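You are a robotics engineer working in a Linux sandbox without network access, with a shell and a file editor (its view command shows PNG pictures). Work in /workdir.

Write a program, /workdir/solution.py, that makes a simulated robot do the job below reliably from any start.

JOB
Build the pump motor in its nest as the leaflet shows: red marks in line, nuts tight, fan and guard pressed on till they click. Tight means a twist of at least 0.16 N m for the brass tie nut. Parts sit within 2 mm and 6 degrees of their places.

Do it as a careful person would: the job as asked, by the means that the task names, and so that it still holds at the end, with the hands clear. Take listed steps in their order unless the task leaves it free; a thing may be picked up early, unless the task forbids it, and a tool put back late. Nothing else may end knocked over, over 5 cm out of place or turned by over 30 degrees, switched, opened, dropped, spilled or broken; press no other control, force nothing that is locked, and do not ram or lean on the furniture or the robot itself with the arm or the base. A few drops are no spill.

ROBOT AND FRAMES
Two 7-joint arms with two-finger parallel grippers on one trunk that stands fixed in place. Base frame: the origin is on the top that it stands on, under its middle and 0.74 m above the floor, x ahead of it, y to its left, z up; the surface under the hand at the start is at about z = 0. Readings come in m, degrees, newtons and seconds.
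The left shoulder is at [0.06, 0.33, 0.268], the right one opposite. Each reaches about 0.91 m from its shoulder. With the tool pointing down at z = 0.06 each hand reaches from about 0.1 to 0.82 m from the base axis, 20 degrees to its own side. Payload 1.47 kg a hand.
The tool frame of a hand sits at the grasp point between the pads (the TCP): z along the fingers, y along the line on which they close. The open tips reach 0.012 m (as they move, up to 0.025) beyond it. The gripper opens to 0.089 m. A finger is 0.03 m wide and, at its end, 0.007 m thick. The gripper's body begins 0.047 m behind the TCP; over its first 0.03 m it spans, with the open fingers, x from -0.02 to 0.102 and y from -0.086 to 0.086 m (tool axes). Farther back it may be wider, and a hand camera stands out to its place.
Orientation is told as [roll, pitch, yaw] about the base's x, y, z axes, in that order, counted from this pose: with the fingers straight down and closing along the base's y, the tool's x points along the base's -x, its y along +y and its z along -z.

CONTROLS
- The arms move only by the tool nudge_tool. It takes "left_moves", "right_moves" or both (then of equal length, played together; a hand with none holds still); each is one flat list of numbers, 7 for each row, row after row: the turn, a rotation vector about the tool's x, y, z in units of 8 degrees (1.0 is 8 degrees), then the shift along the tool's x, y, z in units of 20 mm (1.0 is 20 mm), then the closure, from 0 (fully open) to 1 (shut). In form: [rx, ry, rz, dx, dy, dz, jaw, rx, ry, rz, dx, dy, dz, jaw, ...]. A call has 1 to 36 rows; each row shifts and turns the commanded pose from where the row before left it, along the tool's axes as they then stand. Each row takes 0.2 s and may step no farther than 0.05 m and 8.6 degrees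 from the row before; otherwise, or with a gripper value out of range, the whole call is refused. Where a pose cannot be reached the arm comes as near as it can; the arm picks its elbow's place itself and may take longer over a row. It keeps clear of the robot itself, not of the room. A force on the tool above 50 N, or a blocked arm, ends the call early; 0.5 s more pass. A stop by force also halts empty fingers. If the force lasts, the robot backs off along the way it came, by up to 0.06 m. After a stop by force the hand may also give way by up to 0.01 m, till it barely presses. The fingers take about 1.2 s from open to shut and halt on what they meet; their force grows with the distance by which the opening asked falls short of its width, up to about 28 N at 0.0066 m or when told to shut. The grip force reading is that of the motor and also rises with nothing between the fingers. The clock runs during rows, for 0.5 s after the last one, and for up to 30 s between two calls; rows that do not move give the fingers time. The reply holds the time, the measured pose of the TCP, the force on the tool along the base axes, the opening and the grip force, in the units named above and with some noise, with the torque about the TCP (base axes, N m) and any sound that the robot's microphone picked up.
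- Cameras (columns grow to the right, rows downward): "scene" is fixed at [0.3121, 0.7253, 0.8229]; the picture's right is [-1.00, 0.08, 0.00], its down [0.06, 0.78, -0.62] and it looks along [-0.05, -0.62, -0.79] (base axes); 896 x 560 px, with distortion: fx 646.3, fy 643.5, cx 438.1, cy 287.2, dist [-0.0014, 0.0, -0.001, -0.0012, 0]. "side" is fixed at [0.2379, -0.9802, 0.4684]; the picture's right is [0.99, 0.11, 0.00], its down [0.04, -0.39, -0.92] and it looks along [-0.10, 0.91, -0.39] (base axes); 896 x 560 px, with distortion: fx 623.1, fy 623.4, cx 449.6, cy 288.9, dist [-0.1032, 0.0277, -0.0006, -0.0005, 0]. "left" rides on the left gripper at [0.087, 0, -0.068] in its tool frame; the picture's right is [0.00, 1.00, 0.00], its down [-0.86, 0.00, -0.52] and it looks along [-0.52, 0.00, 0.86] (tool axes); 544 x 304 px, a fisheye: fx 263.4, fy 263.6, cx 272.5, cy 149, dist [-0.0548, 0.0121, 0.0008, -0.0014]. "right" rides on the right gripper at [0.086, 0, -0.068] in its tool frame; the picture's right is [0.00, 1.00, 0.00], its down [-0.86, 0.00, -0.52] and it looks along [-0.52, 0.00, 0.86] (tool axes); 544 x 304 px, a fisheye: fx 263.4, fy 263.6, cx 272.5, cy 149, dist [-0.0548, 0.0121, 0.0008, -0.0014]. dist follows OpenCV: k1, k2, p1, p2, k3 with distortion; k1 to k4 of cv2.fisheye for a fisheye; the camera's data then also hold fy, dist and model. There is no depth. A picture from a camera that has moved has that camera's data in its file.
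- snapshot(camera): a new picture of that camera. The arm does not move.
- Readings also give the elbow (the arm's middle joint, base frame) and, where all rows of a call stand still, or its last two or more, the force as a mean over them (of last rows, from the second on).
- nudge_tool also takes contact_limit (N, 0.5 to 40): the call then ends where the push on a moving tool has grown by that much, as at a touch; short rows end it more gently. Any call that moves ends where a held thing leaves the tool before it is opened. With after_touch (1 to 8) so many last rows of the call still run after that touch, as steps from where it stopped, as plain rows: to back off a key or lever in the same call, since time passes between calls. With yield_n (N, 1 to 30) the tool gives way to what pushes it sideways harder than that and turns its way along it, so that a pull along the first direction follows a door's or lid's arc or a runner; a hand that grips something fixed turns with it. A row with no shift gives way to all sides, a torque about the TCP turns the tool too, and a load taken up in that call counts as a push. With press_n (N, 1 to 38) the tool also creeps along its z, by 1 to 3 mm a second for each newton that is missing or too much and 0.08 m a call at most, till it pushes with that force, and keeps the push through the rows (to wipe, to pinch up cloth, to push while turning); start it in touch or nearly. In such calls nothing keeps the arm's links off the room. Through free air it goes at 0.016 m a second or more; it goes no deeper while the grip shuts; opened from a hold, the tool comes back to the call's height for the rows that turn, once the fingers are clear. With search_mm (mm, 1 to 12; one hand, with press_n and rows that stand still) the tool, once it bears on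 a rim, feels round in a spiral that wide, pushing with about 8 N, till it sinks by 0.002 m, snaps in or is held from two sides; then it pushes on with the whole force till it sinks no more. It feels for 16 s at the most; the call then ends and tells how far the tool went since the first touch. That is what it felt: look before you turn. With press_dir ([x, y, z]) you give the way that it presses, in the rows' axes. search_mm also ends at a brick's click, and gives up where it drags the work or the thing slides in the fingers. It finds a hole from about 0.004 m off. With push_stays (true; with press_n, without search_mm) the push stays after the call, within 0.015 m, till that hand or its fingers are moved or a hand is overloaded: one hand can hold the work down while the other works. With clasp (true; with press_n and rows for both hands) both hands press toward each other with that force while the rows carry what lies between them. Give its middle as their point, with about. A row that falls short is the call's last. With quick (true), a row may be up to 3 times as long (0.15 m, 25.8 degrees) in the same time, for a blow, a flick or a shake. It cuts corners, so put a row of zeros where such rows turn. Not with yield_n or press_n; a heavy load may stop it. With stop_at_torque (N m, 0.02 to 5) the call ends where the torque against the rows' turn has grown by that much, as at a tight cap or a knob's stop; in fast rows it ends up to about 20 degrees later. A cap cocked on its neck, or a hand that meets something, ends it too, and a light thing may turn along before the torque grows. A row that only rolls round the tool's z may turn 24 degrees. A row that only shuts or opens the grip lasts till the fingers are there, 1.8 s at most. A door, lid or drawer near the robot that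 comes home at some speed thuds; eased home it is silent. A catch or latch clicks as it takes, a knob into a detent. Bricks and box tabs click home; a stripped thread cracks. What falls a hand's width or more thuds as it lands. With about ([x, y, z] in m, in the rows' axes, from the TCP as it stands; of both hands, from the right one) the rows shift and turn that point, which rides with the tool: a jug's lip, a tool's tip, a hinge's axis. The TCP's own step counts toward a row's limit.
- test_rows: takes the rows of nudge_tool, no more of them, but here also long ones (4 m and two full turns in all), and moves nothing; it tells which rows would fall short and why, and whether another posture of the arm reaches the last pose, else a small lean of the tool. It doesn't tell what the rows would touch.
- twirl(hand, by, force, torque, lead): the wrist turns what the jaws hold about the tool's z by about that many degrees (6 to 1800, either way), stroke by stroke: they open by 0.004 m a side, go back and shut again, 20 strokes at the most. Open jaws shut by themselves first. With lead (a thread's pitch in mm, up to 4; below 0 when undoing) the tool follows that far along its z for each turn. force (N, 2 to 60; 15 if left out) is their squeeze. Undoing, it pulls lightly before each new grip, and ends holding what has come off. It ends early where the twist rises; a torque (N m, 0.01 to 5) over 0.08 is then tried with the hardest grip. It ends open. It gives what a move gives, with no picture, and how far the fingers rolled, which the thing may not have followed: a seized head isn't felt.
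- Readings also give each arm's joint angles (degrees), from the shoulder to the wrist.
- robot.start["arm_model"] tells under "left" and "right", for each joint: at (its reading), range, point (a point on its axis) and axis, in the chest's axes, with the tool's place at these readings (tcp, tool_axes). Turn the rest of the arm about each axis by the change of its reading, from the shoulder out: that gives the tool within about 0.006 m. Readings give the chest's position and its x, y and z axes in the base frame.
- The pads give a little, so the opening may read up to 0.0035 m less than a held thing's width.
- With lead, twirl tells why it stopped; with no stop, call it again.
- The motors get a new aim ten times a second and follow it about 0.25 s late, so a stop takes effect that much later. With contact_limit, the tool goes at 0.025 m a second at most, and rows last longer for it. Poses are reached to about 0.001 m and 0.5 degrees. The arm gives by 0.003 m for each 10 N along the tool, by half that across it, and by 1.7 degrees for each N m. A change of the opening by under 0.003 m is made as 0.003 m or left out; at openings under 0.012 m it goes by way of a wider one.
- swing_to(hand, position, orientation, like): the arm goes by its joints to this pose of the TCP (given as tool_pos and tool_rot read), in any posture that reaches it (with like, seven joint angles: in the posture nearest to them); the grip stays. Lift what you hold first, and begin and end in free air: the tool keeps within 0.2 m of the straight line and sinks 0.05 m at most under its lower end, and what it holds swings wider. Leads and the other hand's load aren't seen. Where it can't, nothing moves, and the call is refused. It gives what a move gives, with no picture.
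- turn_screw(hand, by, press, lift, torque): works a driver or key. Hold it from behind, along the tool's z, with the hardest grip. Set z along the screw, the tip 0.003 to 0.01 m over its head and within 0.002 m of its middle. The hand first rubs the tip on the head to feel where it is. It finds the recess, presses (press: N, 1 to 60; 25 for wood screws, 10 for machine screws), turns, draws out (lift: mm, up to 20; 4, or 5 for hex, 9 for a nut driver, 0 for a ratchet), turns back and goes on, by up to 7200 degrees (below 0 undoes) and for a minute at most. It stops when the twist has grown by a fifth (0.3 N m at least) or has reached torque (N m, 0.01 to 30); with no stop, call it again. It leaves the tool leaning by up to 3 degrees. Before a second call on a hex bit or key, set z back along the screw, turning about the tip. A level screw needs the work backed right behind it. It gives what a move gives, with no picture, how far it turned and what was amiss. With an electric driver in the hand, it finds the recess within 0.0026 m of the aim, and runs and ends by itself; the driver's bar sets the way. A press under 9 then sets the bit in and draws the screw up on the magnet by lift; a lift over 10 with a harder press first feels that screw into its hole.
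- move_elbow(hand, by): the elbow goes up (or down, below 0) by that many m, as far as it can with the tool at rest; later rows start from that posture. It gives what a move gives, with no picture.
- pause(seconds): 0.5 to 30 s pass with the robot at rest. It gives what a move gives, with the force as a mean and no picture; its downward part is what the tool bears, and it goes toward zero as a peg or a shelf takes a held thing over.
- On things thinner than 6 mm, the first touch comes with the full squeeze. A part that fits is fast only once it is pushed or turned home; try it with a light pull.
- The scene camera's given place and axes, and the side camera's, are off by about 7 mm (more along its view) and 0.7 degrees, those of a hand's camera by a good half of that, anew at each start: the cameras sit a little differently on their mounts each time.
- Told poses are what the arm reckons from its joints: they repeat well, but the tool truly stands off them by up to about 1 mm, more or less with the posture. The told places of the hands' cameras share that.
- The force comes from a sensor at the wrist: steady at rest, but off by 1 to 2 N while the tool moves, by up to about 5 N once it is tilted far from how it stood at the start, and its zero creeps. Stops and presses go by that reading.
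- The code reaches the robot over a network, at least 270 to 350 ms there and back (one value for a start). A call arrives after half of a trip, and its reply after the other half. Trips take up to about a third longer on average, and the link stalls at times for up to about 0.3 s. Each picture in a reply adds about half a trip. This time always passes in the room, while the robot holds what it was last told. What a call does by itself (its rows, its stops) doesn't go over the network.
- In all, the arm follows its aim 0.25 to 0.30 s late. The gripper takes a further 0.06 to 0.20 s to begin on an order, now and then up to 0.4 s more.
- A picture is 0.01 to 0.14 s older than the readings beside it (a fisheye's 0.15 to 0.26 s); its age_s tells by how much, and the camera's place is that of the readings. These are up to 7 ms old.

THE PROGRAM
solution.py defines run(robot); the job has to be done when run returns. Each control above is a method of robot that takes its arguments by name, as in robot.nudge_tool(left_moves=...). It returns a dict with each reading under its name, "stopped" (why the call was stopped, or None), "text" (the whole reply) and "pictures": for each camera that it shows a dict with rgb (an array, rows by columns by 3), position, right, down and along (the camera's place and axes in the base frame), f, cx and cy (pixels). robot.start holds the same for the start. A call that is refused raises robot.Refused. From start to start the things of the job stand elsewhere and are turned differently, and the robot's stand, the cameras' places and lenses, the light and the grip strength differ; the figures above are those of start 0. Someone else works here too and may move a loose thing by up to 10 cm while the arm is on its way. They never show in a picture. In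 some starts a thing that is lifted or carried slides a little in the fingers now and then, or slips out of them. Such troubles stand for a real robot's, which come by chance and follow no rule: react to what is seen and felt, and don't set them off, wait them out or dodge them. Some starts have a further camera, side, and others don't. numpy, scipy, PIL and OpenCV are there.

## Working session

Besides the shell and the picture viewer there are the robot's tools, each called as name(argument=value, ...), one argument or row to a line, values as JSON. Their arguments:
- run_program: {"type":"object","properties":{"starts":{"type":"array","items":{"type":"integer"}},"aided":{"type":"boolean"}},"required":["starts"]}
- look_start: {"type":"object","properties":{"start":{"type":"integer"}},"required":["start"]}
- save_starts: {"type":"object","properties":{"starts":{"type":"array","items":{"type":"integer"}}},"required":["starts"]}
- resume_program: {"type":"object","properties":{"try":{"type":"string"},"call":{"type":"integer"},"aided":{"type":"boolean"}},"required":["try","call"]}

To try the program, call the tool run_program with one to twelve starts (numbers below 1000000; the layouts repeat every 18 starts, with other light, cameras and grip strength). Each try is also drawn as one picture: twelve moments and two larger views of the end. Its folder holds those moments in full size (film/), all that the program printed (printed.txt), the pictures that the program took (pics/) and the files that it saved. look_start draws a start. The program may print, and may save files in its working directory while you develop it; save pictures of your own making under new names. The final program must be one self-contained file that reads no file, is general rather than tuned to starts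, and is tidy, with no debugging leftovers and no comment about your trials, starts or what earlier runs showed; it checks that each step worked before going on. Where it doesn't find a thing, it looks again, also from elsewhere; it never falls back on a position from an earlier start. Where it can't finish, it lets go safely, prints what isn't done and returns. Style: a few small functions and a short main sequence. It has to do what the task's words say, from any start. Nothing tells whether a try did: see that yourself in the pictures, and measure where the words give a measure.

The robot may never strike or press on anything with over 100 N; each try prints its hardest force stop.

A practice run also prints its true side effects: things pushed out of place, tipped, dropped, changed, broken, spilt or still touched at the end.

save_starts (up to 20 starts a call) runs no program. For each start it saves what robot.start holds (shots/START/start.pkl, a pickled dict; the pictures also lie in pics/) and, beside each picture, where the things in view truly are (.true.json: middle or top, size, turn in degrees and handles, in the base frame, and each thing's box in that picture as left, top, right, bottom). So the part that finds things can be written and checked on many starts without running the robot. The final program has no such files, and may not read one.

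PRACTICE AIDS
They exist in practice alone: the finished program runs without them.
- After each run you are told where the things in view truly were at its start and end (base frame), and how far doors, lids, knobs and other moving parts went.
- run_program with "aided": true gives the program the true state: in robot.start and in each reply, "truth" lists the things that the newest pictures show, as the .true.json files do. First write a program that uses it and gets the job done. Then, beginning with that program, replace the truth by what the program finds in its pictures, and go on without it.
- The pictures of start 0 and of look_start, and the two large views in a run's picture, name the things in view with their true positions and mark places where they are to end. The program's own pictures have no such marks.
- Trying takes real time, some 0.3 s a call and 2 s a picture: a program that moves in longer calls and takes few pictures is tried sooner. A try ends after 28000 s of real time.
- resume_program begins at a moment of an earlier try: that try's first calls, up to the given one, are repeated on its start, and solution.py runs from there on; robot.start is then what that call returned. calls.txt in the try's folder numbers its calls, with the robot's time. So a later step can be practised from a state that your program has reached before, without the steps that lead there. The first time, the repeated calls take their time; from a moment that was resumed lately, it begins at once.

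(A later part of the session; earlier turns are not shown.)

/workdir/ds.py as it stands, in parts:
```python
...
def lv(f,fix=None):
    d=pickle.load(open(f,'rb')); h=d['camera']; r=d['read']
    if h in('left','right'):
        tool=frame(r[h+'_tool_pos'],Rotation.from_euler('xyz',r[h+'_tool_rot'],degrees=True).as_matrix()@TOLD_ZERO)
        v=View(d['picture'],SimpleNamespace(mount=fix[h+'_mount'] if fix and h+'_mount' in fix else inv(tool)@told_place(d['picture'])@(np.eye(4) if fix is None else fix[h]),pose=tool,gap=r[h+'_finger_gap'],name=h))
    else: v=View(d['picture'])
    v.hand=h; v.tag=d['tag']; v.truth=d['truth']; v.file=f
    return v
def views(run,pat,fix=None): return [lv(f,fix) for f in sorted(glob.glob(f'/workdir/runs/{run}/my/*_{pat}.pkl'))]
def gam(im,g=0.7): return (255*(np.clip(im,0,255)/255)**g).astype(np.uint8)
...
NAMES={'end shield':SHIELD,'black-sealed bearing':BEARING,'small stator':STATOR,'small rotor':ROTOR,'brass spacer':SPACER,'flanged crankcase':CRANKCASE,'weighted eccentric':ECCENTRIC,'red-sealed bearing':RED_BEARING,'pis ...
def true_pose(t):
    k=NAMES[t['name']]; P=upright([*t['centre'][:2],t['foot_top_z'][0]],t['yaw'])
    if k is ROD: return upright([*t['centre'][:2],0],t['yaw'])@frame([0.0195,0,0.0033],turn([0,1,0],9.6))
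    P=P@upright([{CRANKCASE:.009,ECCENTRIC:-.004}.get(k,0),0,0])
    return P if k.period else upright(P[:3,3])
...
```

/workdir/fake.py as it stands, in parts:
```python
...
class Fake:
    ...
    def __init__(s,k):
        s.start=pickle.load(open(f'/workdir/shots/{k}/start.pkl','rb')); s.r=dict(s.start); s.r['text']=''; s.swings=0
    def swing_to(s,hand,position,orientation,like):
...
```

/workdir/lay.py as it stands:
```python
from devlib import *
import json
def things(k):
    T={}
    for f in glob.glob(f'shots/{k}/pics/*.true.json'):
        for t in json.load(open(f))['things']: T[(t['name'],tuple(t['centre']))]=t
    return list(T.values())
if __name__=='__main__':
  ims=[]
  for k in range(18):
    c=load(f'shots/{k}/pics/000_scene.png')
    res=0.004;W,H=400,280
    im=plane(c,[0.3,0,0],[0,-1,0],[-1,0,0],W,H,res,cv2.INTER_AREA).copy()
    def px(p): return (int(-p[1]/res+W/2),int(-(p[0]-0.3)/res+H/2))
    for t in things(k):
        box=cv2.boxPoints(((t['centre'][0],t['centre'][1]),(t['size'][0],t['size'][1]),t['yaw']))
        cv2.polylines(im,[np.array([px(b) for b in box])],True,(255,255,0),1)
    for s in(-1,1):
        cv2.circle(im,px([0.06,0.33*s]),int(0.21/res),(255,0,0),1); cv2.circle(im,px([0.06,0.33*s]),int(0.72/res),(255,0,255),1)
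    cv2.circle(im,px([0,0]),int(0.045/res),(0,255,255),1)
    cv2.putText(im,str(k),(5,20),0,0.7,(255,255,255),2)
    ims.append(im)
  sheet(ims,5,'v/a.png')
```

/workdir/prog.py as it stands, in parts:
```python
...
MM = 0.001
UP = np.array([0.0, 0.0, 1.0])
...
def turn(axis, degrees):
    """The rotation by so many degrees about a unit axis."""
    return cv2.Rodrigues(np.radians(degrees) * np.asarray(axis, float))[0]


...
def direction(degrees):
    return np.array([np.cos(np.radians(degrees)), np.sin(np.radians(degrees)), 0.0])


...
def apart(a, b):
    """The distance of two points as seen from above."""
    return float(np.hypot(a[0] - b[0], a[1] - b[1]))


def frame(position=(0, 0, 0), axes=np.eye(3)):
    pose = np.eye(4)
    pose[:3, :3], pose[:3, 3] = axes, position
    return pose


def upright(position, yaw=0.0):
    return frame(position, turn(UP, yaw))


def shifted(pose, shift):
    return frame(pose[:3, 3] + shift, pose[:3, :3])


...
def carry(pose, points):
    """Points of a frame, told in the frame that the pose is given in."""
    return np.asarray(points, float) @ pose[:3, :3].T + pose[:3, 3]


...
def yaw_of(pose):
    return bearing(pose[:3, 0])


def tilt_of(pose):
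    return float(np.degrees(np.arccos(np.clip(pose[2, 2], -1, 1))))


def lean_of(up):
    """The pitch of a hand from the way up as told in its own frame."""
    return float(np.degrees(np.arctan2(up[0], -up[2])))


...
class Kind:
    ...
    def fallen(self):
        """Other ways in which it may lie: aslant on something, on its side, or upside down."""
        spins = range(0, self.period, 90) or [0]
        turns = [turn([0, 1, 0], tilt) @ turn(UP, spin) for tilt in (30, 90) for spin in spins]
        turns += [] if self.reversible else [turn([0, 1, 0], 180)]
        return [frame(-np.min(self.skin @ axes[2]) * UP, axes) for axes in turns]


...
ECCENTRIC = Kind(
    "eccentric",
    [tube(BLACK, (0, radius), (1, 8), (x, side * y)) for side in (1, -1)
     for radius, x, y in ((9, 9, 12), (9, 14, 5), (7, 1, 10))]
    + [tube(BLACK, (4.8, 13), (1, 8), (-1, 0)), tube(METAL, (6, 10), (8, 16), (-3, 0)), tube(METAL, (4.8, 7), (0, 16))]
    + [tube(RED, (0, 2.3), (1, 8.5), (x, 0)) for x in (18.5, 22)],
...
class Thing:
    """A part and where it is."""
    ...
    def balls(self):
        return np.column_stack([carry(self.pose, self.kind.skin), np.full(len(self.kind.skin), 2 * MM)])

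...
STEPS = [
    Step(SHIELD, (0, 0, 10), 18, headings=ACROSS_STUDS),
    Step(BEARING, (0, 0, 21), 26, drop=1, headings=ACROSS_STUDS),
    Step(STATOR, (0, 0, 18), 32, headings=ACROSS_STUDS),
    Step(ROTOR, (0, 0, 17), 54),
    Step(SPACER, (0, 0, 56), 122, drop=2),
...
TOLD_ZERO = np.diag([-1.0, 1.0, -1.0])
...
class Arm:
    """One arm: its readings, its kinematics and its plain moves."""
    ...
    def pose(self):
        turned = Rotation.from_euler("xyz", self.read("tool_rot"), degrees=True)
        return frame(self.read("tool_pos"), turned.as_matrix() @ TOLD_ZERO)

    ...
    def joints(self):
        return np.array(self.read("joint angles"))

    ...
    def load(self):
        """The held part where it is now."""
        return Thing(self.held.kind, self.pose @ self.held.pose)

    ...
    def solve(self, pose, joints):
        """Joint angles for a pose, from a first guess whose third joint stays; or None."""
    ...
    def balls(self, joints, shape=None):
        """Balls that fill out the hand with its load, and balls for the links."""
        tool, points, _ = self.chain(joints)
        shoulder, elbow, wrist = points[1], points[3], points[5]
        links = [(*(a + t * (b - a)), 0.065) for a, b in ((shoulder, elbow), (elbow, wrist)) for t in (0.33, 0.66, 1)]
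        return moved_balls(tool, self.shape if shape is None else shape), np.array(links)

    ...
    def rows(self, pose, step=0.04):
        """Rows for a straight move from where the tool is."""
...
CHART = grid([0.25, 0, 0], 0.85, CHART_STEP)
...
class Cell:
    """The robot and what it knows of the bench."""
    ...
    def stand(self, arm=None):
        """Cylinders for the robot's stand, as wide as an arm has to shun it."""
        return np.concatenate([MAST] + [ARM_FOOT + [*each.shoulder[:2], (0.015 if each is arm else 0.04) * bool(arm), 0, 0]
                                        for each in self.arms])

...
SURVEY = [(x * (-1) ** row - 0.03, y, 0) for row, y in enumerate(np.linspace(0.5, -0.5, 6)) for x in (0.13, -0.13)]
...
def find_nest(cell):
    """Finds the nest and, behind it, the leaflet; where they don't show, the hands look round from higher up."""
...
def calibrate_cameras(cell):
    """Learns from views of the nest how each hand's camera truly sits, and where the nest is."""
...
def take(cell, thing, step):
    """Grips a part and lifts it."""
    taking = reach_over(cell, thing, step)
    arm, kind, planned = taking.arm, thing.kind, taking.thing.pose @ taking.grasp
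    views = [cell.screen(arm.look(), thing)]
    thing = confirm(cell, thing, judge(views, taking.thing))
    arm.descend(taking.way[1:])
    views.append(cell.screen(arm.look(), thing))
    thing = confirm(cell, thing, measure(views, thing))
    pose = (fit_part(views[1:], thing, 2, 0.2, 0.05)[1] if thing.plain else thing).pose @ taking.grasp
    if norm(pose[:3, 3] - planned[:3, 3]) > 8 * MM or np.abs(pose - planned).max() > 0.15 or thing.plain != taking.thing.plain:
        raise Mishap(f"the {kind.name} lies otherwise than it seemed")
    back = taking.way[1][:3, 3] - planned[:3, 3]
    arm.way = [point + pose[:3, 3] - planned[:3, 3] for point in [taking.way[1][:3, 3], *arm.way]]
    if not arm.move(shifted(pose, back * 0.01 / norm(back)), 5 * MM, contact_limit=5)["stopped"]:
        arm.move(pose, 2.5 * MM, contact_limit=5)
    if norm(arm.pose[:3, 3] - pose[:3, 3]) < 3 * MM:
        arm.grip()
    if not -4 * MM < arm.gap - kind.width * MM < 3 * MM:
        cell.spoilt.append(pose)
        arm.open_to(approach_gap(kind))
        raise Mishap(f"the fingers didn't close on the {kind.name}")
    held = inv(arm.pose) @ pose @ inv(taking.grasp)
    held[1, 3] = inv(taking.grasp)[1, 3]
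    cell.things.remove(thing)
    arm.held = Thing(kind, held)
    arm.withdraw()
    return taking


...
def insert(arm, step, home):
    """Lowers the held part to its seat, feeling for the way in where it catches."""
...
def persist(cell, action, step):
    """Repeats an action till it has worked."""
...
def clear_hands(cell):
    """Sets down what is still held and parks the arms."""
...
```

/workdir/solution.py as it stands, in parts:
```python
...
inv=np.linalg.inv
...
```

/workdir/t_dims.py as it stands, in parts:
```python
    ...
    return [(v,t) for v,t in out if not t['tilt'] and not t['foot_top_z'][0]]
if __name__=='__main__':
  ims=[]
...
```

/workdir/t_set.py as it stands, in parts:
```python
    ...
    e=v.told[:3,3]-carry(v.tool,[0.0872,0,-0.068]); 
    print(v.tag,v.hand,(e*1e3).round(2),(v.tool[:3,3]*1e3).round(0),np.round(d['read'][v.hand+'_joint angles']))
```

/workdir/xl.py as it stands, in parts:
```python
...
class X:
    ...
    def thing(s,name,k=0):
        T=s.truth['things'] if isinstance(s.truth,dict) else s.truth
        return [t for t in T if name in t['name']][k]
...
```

```bash
cd /workdir
cat > off.py <<'E'
"""offline flow test: kinematic robot, perception replaced by truth"""
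import sys,time,collections; sys.path.insert(0,'/workdir')
import prog
from ds import *
NESTS=pickle.load(open('/workdir/nests.pkl','rb'))
class Fake:
    class Refused(Exception): pass
    def __init__(s,k):
        s.start=pickle.load(open(f'/workdir/shots/{k}/start.pkl','rb')); s.r=dict(s.start); s.r['text']=''; s.r['stopped']=None; s.n=collections.Counter(); s.width=0; s.bad=[]
    def put(s,hand,pose,joints):
        s.r=dict(s.r); s.r[hand+'_tool_pos']=pose[:3,3].copy(); s.r[hand+'_tool_rot']=Rotation.from_matrix(pose[:3,:3]@TOLD_ZERO).as_euler('xyz',degrees=True); s.r[hand+'_joint angles']=joints
    def swing_to(s,hand,position,orientation,like):
        s.n['swing']+=1
        s.put(hand,frame(position,Rotation.from_euler('xyz',orientation,degrees=True).as_matrix()@TOLD_ZERO),like); return s.r
    def nudge_tool(s,left_moves=None,right_moves=None,**kw):
        s.n['nudge']+=1; arm=s.cell.arms[left_moves is None]; rows=np.reshape(left_moves or right_moves,(-1,7)); P=arm.pose
        assert len(rows)<=36
        for r in rows:
            assert norm(r[3:6])*0.02<=0.05 and norm(r[:3])*8<=8.6
            P=P@frame(r[3:6]*0.02,turn(r[:3],8))
        if kw.get('contact_limit',0)>20: P=arm.pose
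        j=arm.solve(P,arm.joints.astype(float))
        if j is None or (j<arm.limits[:,0]).any() or (j>arm.limits[:,1]).any(): s.bad.append(('ik',P[:3,3].round(3))); j=arm.joints
        s.put(arm.name,P,j); s.r[arm.name+'_finger_gap']=s.width if rows[-1,6]==1 else 0.089*(1-rows[-1,6]); s.r['text']='snap'; return s.r
    def twirl(s,**kw): return dict(s.r,stopped='tight')
def true6(t):
    P=true_pose(t)
    if t['tilt']>3 and NAMES[t['name']] is ECCENTRIC:
        th=Thing(ECCENTRIC,upright(P[:3,3]*[1,1,0],t['yaw'])@frame([0,0,0],turn(direction(TILTDIR),t['tilt']))); return shifted(th.pose,-th.balls[:,2].min()*UP)
    return P
TILTDIR=0
def stub():
    prog.Arm.look=lambda s:SimpleNamespace(arm=s,tool=s.pose)
    prog.Cell.screen=lambda s,v,t=None:v
    prog.judge=prog.measure=lambda v,t:(1,t)
    prog.fit_part=lambda v,t,*a:(1,t)
    prog.sight_load=lambda v,l:(l,False)
    prog.sight_motor=lambda c,v,h=None:(1,c.motor)
    prog.seated=lambda *a:True
    prog.calibrate=lambda V,N:(V[0].arm.mount,N,1)
def settle(t):
    if t.aslant<30: return t.levelled
    z=t.pose[:3,2]
    if t.aslant>150: R=turn(np.cross(z,-UP)/(norm(np.cross(z,UP))+1e-9),180-tilt_of(t.pose))
    else: a=np.cross(UP,z); R=turn(a/norm(a),90-tilt_of(t.pose))
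    th=Thing(t.kind,frame(t.position,R@t.pose[:3,:3])); return Thing(t.kind,shifted(th.pose,-th.balls[:,2].min()*UP))
def make(k):
    f=Fake(k); cell=Cell(f); f.cell=cell; find_nest(cell); cell.nest=upright(cell.nest[:3,3],round(yaw_of(cell.nest)/45)*45)
    T=[Thing(NAMES[t['name']],true6(t)) for t in things(k) if t['name'] in NAMES and apart(t['centre'],cell.nest[:3,3])<0.75]
    q=carry(inv(cell.nest),CHART); cell.covered[:]=(np.abs(q[...,1])>0.62)|(q[...,0]<-0.33)|(q[...,0]>0.24)|((np.abs(q[...,0])<0.068)&(np.abs(q[...,1])<0.055))
    for x,y,r,a,b in np.concatenate([t.cylinders for t in T]+[cell.stand()]):
        if a<0.06: cell.covered[np.hypot(CHART[...,0]-x,CHART[...,1]-y)<r]=1
    return f,cell,T
def one(k,fall=None):
    stub(); t0=time.time(); f,cell,T=make(k); out=[]
    look=Cell.look_at; miss=[]
    def look_at(s,target,*a,**kw):
        v=look(s,target,*a,**kw)
        if v is None: miss.append('X')
        return v
    def locate(cell,kind,survey=()):
        src=cell.lost if any(t.kind is kind for t in cell.lost) else T
        t=next(t for t in src if t.kind is kind); src.remove(t)
        if src is cell.lost: t=settle(t)
        look_at(cell,t.centre*[1,1,0]); cell.things.append(t); return t
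    prog.locate=locate
    ro=prog.reach_over
    def reach_over(cell,thing,step):
        tk=ro(cell,thing,step); f.width=thing.kind.width*MM; P=tk.thing.pose@tk.grasp
        back=apart(tk.way[1][:3,3],P[:3,3])
        out.append(f"{thing.kind.name.split()[-1][:3]}:{tk.arm.name[0]}"+(f'*{tk.rank}/{lean_of(P[2,:3]):.0f}' if tk.rank else '')+(f'b{back*1e3:.0f}' if back>0.002 else '')); return tk
    prog.reach_over=reach_over
    cell.look_at=lambda *a,**kw:look_at(cell,*a,**kw)
    try:
        calibrate_cameras(cell); miss.append('|')
        for spot in carry(cell.nest,SURVEY): cell.look_at(spot,0.145)
        miss.append('|')
        if fall:
            dice=np.random.default_rng(k)
            for i,t in enumerate(T):
                if t.kind in fall[0]: T[i]=Thing(t.kind,upright(t.position*[1,1,0],dice.uniform(0,360))@t.kind.fallen[fall[1]])
        for step in sorted(STEPS,key=lambda s:-s.kind.height): locate(cell,step.kind)
        if not fall: persist(cell,lay_flat,STEPS[9])
        for step in STEPS: persist(cell,fit,step)
        clear_hands(cell)
    except Trouble as e: out.append('TROUBLE '+str(e))
    prog.reach_over=ro
    return f'{k} {time.time()-t0:.0f}s {dict(f.n)} {"".join(miss)} {f.bad[:3]} '+' '.join(out)
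if __name__=='__main__':
    from multiprocessing import Pool
    for r in Pool(2).imap(one,[int(a) for a in sys.argv[1:]] or range(18)): print(r,flush=True)
E
OMP_NUM_THREADS=1 timeout 560 python off.py 2>&1 | tail -40
```

```text
0 6s {'swing': 112, 'nudge': 131} || [] shi:r bea:l*1/-15 bea:l sta:l rot:l spa:l*1/75b135 spa:r cra:r nut:l TROUBLE no hand can get at the brass tie nut
1 8s {'swing': 143, 'nudge': 283} |X| [] shi:l bea:l sta:r*1/0 sta:l rot:l*1/-15b36 rot:l spa:r*1/-15b36 spa:r cra:l nut:r nut:r bea:r ecc:r*1/-15 ecc:r bea:r*1/-15 bea:r rod:r col:r fan:l gua:l
2 6s {'swing': 68} || [] TROUBLE no hand can get at the end shield
3 15s {'swing': 109, 'nudge': 157} X|| [] shi:l*1/0 shi:r bea:l*1/0 bea:r sta:l*1/0 sta:r rot:l spa:l cra:r nut:r*1/15 nut:r TROUBLE no hand can get at the brass tie nut
4 7s {'swing': 114, 'nudge': 77} || [] ecc:l*1/-4 shi:l bea:l sta:r rot:l TROUBLE no hand can get at the brass spacer
5 14s {'swing': 165, 'nudge': 296} || [] shi:l*1/-15 shi:r bea:l*1/0 bea:r sta:l*1/0 sta:r rot:l spa:l cra:l*1/30 cra:l nut:r nut:l*1/-15b13 nut:r bea:l ecc:l bea:r*1/15b36 bea:r rod:r col:l fan:l gua:l
6 5s {'swing': 81, 'nudge': 78} || [] shi:r bea:r sta:r rot:r spa:r TROUBLE no hand can get at the crankcase
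7 9s {'swing': 149, 'nudge': 265} || [] ecc:r*1/36 shi:l bea:r*1/15 bea:l sta:r*1/0 sta:l rot:r*1/-15b13 rot:r spa:r*1/-15 spa:r cra:r nut:l*1/-15b36 nut:l nut:r bea:r ecc:r bea:r rod:r*1/-25 rod:r TROUBLE no hand can get at the blue collar
8 5s {'swing': 94, 'nudge': 131} || [] shi:r*1/-15b23 shi:l bea:l sta:l rot:l spa:r cra:r*1/-15 cra:r nut:r TROUBLE no hand can get at the brass tie nut
9 6s {'swing': 119, 'nudge': 186} |X| [] shi:r bea:r*1/45b35 bea:r sta:l rot:l spa:r cra:r nut:r nut:r bea:l*1/-30 bea:l ecc:l bea:l TROUBLE no hand can get at the piston rod
10 9s {'swing': 131, 'nudge': 227} || [] shi:l bea:l sta:l rot:l spa:r*1/-30b25 spa:r cra:r nut:r nut:r bea:l*1/-15b13 bea:l ecc:r*1/-15 ecc:r bea:l rod:r col:r TROUBLE no hand can get at the fan
11 4s {'swing': 76} X|XX| [] TROUBLE no hand can get at the end shield
12 7s {'swing': 141, 'nudge': 257} |X| [] shi:l bea:l sta:r*1/-15b23 sta:l rot:l spa:l cra:r*1/-30 cra:r nut:l nut:r*1/-15 nut:r bea:r ecc:r bea:r rod:r col:r fan:r gua:r
13 8s {'swing': 101, 'nudge': 131} || [] shi:l*1/0 shi:r bea:r sta:l*1/0 sta:r rot:r spa:l*1/75b135 spa:l cra:l TROUBLE no hand can get at the brass tie nut
14 5s {'swing': 79} X|X| [] TROUBLE no hand can get at the end shield
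15 10s {'swing': 141, 'nudge': 157} XX|X| [] shi:l bea:r*1/0 bea:l sta:r*1/0 sta:l rot:l spa:r*1/0 spa:l cra:r*1/-15 cra:l nut:r TROUBLE no hand can get at the brass tie nut
16 28s {'swing': 188, 'nudge': 323} || [] ecc:l*1/0 shi:l bea:l*1/-15 bea:l sta:r*1/-15b13 sta:l rot:r*1/-15 rot:r spa:l*1/-15b23 spa:l cra:r nut:r nut:r bea:r ecc:r bea:r rod:r col:r*1/-15 col:r fan:l*1/-30b25 fan:l gua:l*1/-15 gua:l
17 7s {'swing': 145, 'nudge': 296} || [] shi:r*1/-15b23 shi:r bea:r sta:r rot:r spa:r cra:l*1/-15b13 cra:l nut:l*1/-15 nut:l nut:l bea:r*1/-15 bea:r ecc:r*1/-15 ecc:r bea:r rod:r*1/-5 rod:r col:r fan:l gua:l
```

```bash
cd /workdir; ls; wc -l src/*; cat build.sh; cat off.py
```

```text
__pycache__
build.sh
dev.py
devfit.py
devlib.py
ds.py
fake.py
lay.py
lg.sh
mkcal.py
nests.pkl
off.py
pics
prog.py
runs
shots
show.py
solution.py
src
src_old
src_old2
start0
t_avg.py
t_cal.py
t_dims.py
t_lay.py
t_nest.py
t_rod.py
t_set.py
t_show.py
t_show2.py
t_sz.py
t_top.py
v
xl.py
  104 src/p0_head.py
  158 src/p1_view.py
  122 src/p2_fit.py
  203 src/p3_parts.py
  123 src/p3z_rec.py
  208 src/p4_arm.py
  220 src/p5_cell.py
  180 src/p6_see.py
  152 src/p7_plan.py
  214 src/p8_do.py
 1684 total
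cat /workdir/src/p*.py > /workdir/prog.py
"""offline flow test: kinematic robot, perception replaced by truth"""
import sys,time,collections; sys.path.insert(0,'/workdir')
import prog
from ds import *
NESTS=pickle.load(open('/workdir/nests.pkl','rb'))
class Fake:
    class Refused(Exception): pass
    def __init__(s,k):
        s.start=pickle.load(open(f'/workdir/shots/{k}/start.pkl','rb')); s.r=dict(s.start); s.r['text']=''; s.r['stopped']=None; s.n=collections.Counter(); s.width=0; s.bad=[]
    def put(s,hand,pose,joints):
        s.r=dict(s.r); s.r[hand+'_tool_pos']=pose[:3,3].copy(); s.r[hand+'_tool_rot']=Rotation.from_matrix(pose[:3,:3]@TOLD_ZERO).as_euler('xyz',degrees=True); s.r[hand+'_joint angles']=joints
    def swing_to(s,hand,position,orientation,like):
        s.n['swing']+=1
        s.put(hand,frame(position,Rotation.from_euler('xyz',orientation,degrees=True).as_matrix()@TOLD_ZERO),like); return s.r
    def nudge_tool(s,left_moves=None,right_moves=None,**kw):
        s.n['nudge']+=1; arm=s.cell.arms[left_moves is None]; rows=np.reshape(left_moves or right_moves,(-1,7)); P=arm.pose
        assert len(rows)<=36
        for r in rows:
            assert norm(r[3:6])*0.02<=0.05 and norm(r[:3])*8<=8.6
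            P=P@frame(r[3:6]*0.02,turn(r[:3],8))
        if kw.get('contact_limit',0)>20: P=arm.pose
        j=arm.solve(P,arm.joints.astype(float))
        if j is None or (j<arm.limits[:,0]).any() or (j>arm.limits[:,1]).any(): s.bad.append(('ik',P[:3,3].round(3))); j=arm.joints
        s.put(arm.name,P,j); s.r[arm.name+'_finger_gap']=s.width if rows[-1,6]==1 else 0.089*(1-rows[-1,6]); s.r['text']='snap'; return s.r
    def twirl(s,**kw): return dict(s.r,stopped='tight')
def true6(t):
    P=true_pose(t)
    if t['tilt']>3 and NAMES[t['name']] is ECCENTRIC:
        th=Thing(ECCENTRIC,upright(P[:3,3]*[1,1,0],t['yaw'])@frame([0,0,0],turn(direction(TILTDIR),t['tilt']))); return shifted(th.pose,-th.balls[:,2].min()*UP)
    return P
TILTDIR=0
def stub():
    prog.Arm.look=lambda s:SimpleNamespace(arm=s,tool=s.pose)
    prog.Cell.screen=lambda s,v,t=None:v
    prog.judge=prog.measure=lambda v,t:(1,t)
    prog.fit_part=lambda v,t,*a:(1,t)
    prog.sight_load=lambda v,l:(l,False)
    prog.sight_motor=lambda c,v,h=None:(1,c.motor)
    prog.seated=lambda *a:True
    prog.calibrate=lambda V,N:(V[0].arm.mount,N,1)
def settle(t):
    if t.aslant<30: return t.levelled
    z=t.pose[:3,2]
    if t.aslant>150: R=turn(np.cross(z,-UP)/(norm(np.cross(z,UP))+1e-9),180-tilt_of(t.pose))
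    else: a=np.cross(UP,z); R=turn(a/norm(a),90-tilt_of(t.pose))
    th=Thing(t.kind,frame(t.position,R@t.pose[:3,:3])); return Thing(t.kind,shifted(th.pose,-th.balls[:,2].min()*UP))
def make(k):
    f=Fake(k); cell=Cell(f); f.cell=cell; find_nest(cell); cell.nest=upright(cell.nest[:3,3],round(yaw_of(cell.nest)/45)*45)
    T=[Thing(NAMES[t['name']],true6(t)) for t in things(k) if t['name'] in NAMES and apart(t['centre'],cell.nest[:3,3])<0.75]
    q=carry(inv(cell.nest),CHART); cell.covered[:]=(np.abs(q[...,1])>0.62)|(q[...,0]<-0.33)|(q[...,0]>0.24)|((np.abs(q[...,0])<0.068)&(np.abs(q[...,1])<0.055))
    for x,y,r,a,b in np.concatenate([t.cylinders for t in T]+[cell.stand()]):
        if a<0.06: cell.covered[np.hypot(CHART[...,0]-x,CHART[...,1]-y)<r]=1
    return f,cell,T
def one(k,fall=None):
    stub(); t0=time.time(); f,cell,T=make(k); out=[]
    look=Cell.look_at; miss=[]
    def look_at(s,target,*a,**kw):
        v=look(s,target,*a,**kw)
        if v is None: miss.append('X')
        return v
    def locate(cell,kind,survey=()):
        src=cell.lost if any(t.kind is kind for t in cell.lost) else T
        t=next(t for t in src if t.kind is kind); src.remove(t)
        if src is cell.lost: t=settle(t)
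        look_at(cell,t.centre*[1,1,0]); cell.things.append(t); return t
    prog.locate=locate
    ro=prog.reach_over
    def reach_over(cell,thing,step):
        tk=ro(cell,thing,step); f.width=thing.kind.width*MM; P=tk.thing.pose@tk.grasp
        back=apart(tk.way[1][:3,3],P[:3,3])
        out.append(f"{thing.kind.name.split()[-1][:3]}:{tk.arm.name[0]}"+(f'*{tk.rank}/{lean_of(P[2,:3]):.0f}' if tk.rank else '')+(f'b{back*1e3:.0f}' if back>0.002 else '')); return tk
    prog.reach_over=reach_over
    cell.look_at=lambda *a,**kw:look_at(cell,*a,**kw)
    try:
        calibrate_cameras(cell); miss.append('|')
        for spot in carry(cell.nest,SURVEY): cell.look_at(spot,0.145)
        miss.append('|')
        if fall:
            dice=np.random.default_rng(k)
            for i,t in enumerate(T):
                if t.kind in fall[0]: T[i]=Thing(t.kind,upright(t.position*[1,1,0],dice.uniform(0,360))@t.kind.fallen[fall[1]])
        for step in sorted(STEPS,key=lambda s:-s.kind.height): locate(cell,step.kind)
        if not fall: persist(cell,lay_flat,STEPS[9])
        for step in STEPS: persist(cell,fit,step)
        clear_hands(cell)
    except Trouble as e: out.append('TROUBLE '+str(e))
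    prog.reach_over=ro
    return f'{k} {time.time()-t0:.0f}s {dict(f.n)} {"".join(miss)} {f.bad[:3]} '+' '.join(out)
if __name__=='__main__':
    from multiprocessing import Pool
    for r in Pool(2).imap(one,[int(a) for a in sys.argv[1:]] or range(18)): print(r,flush=True)
```

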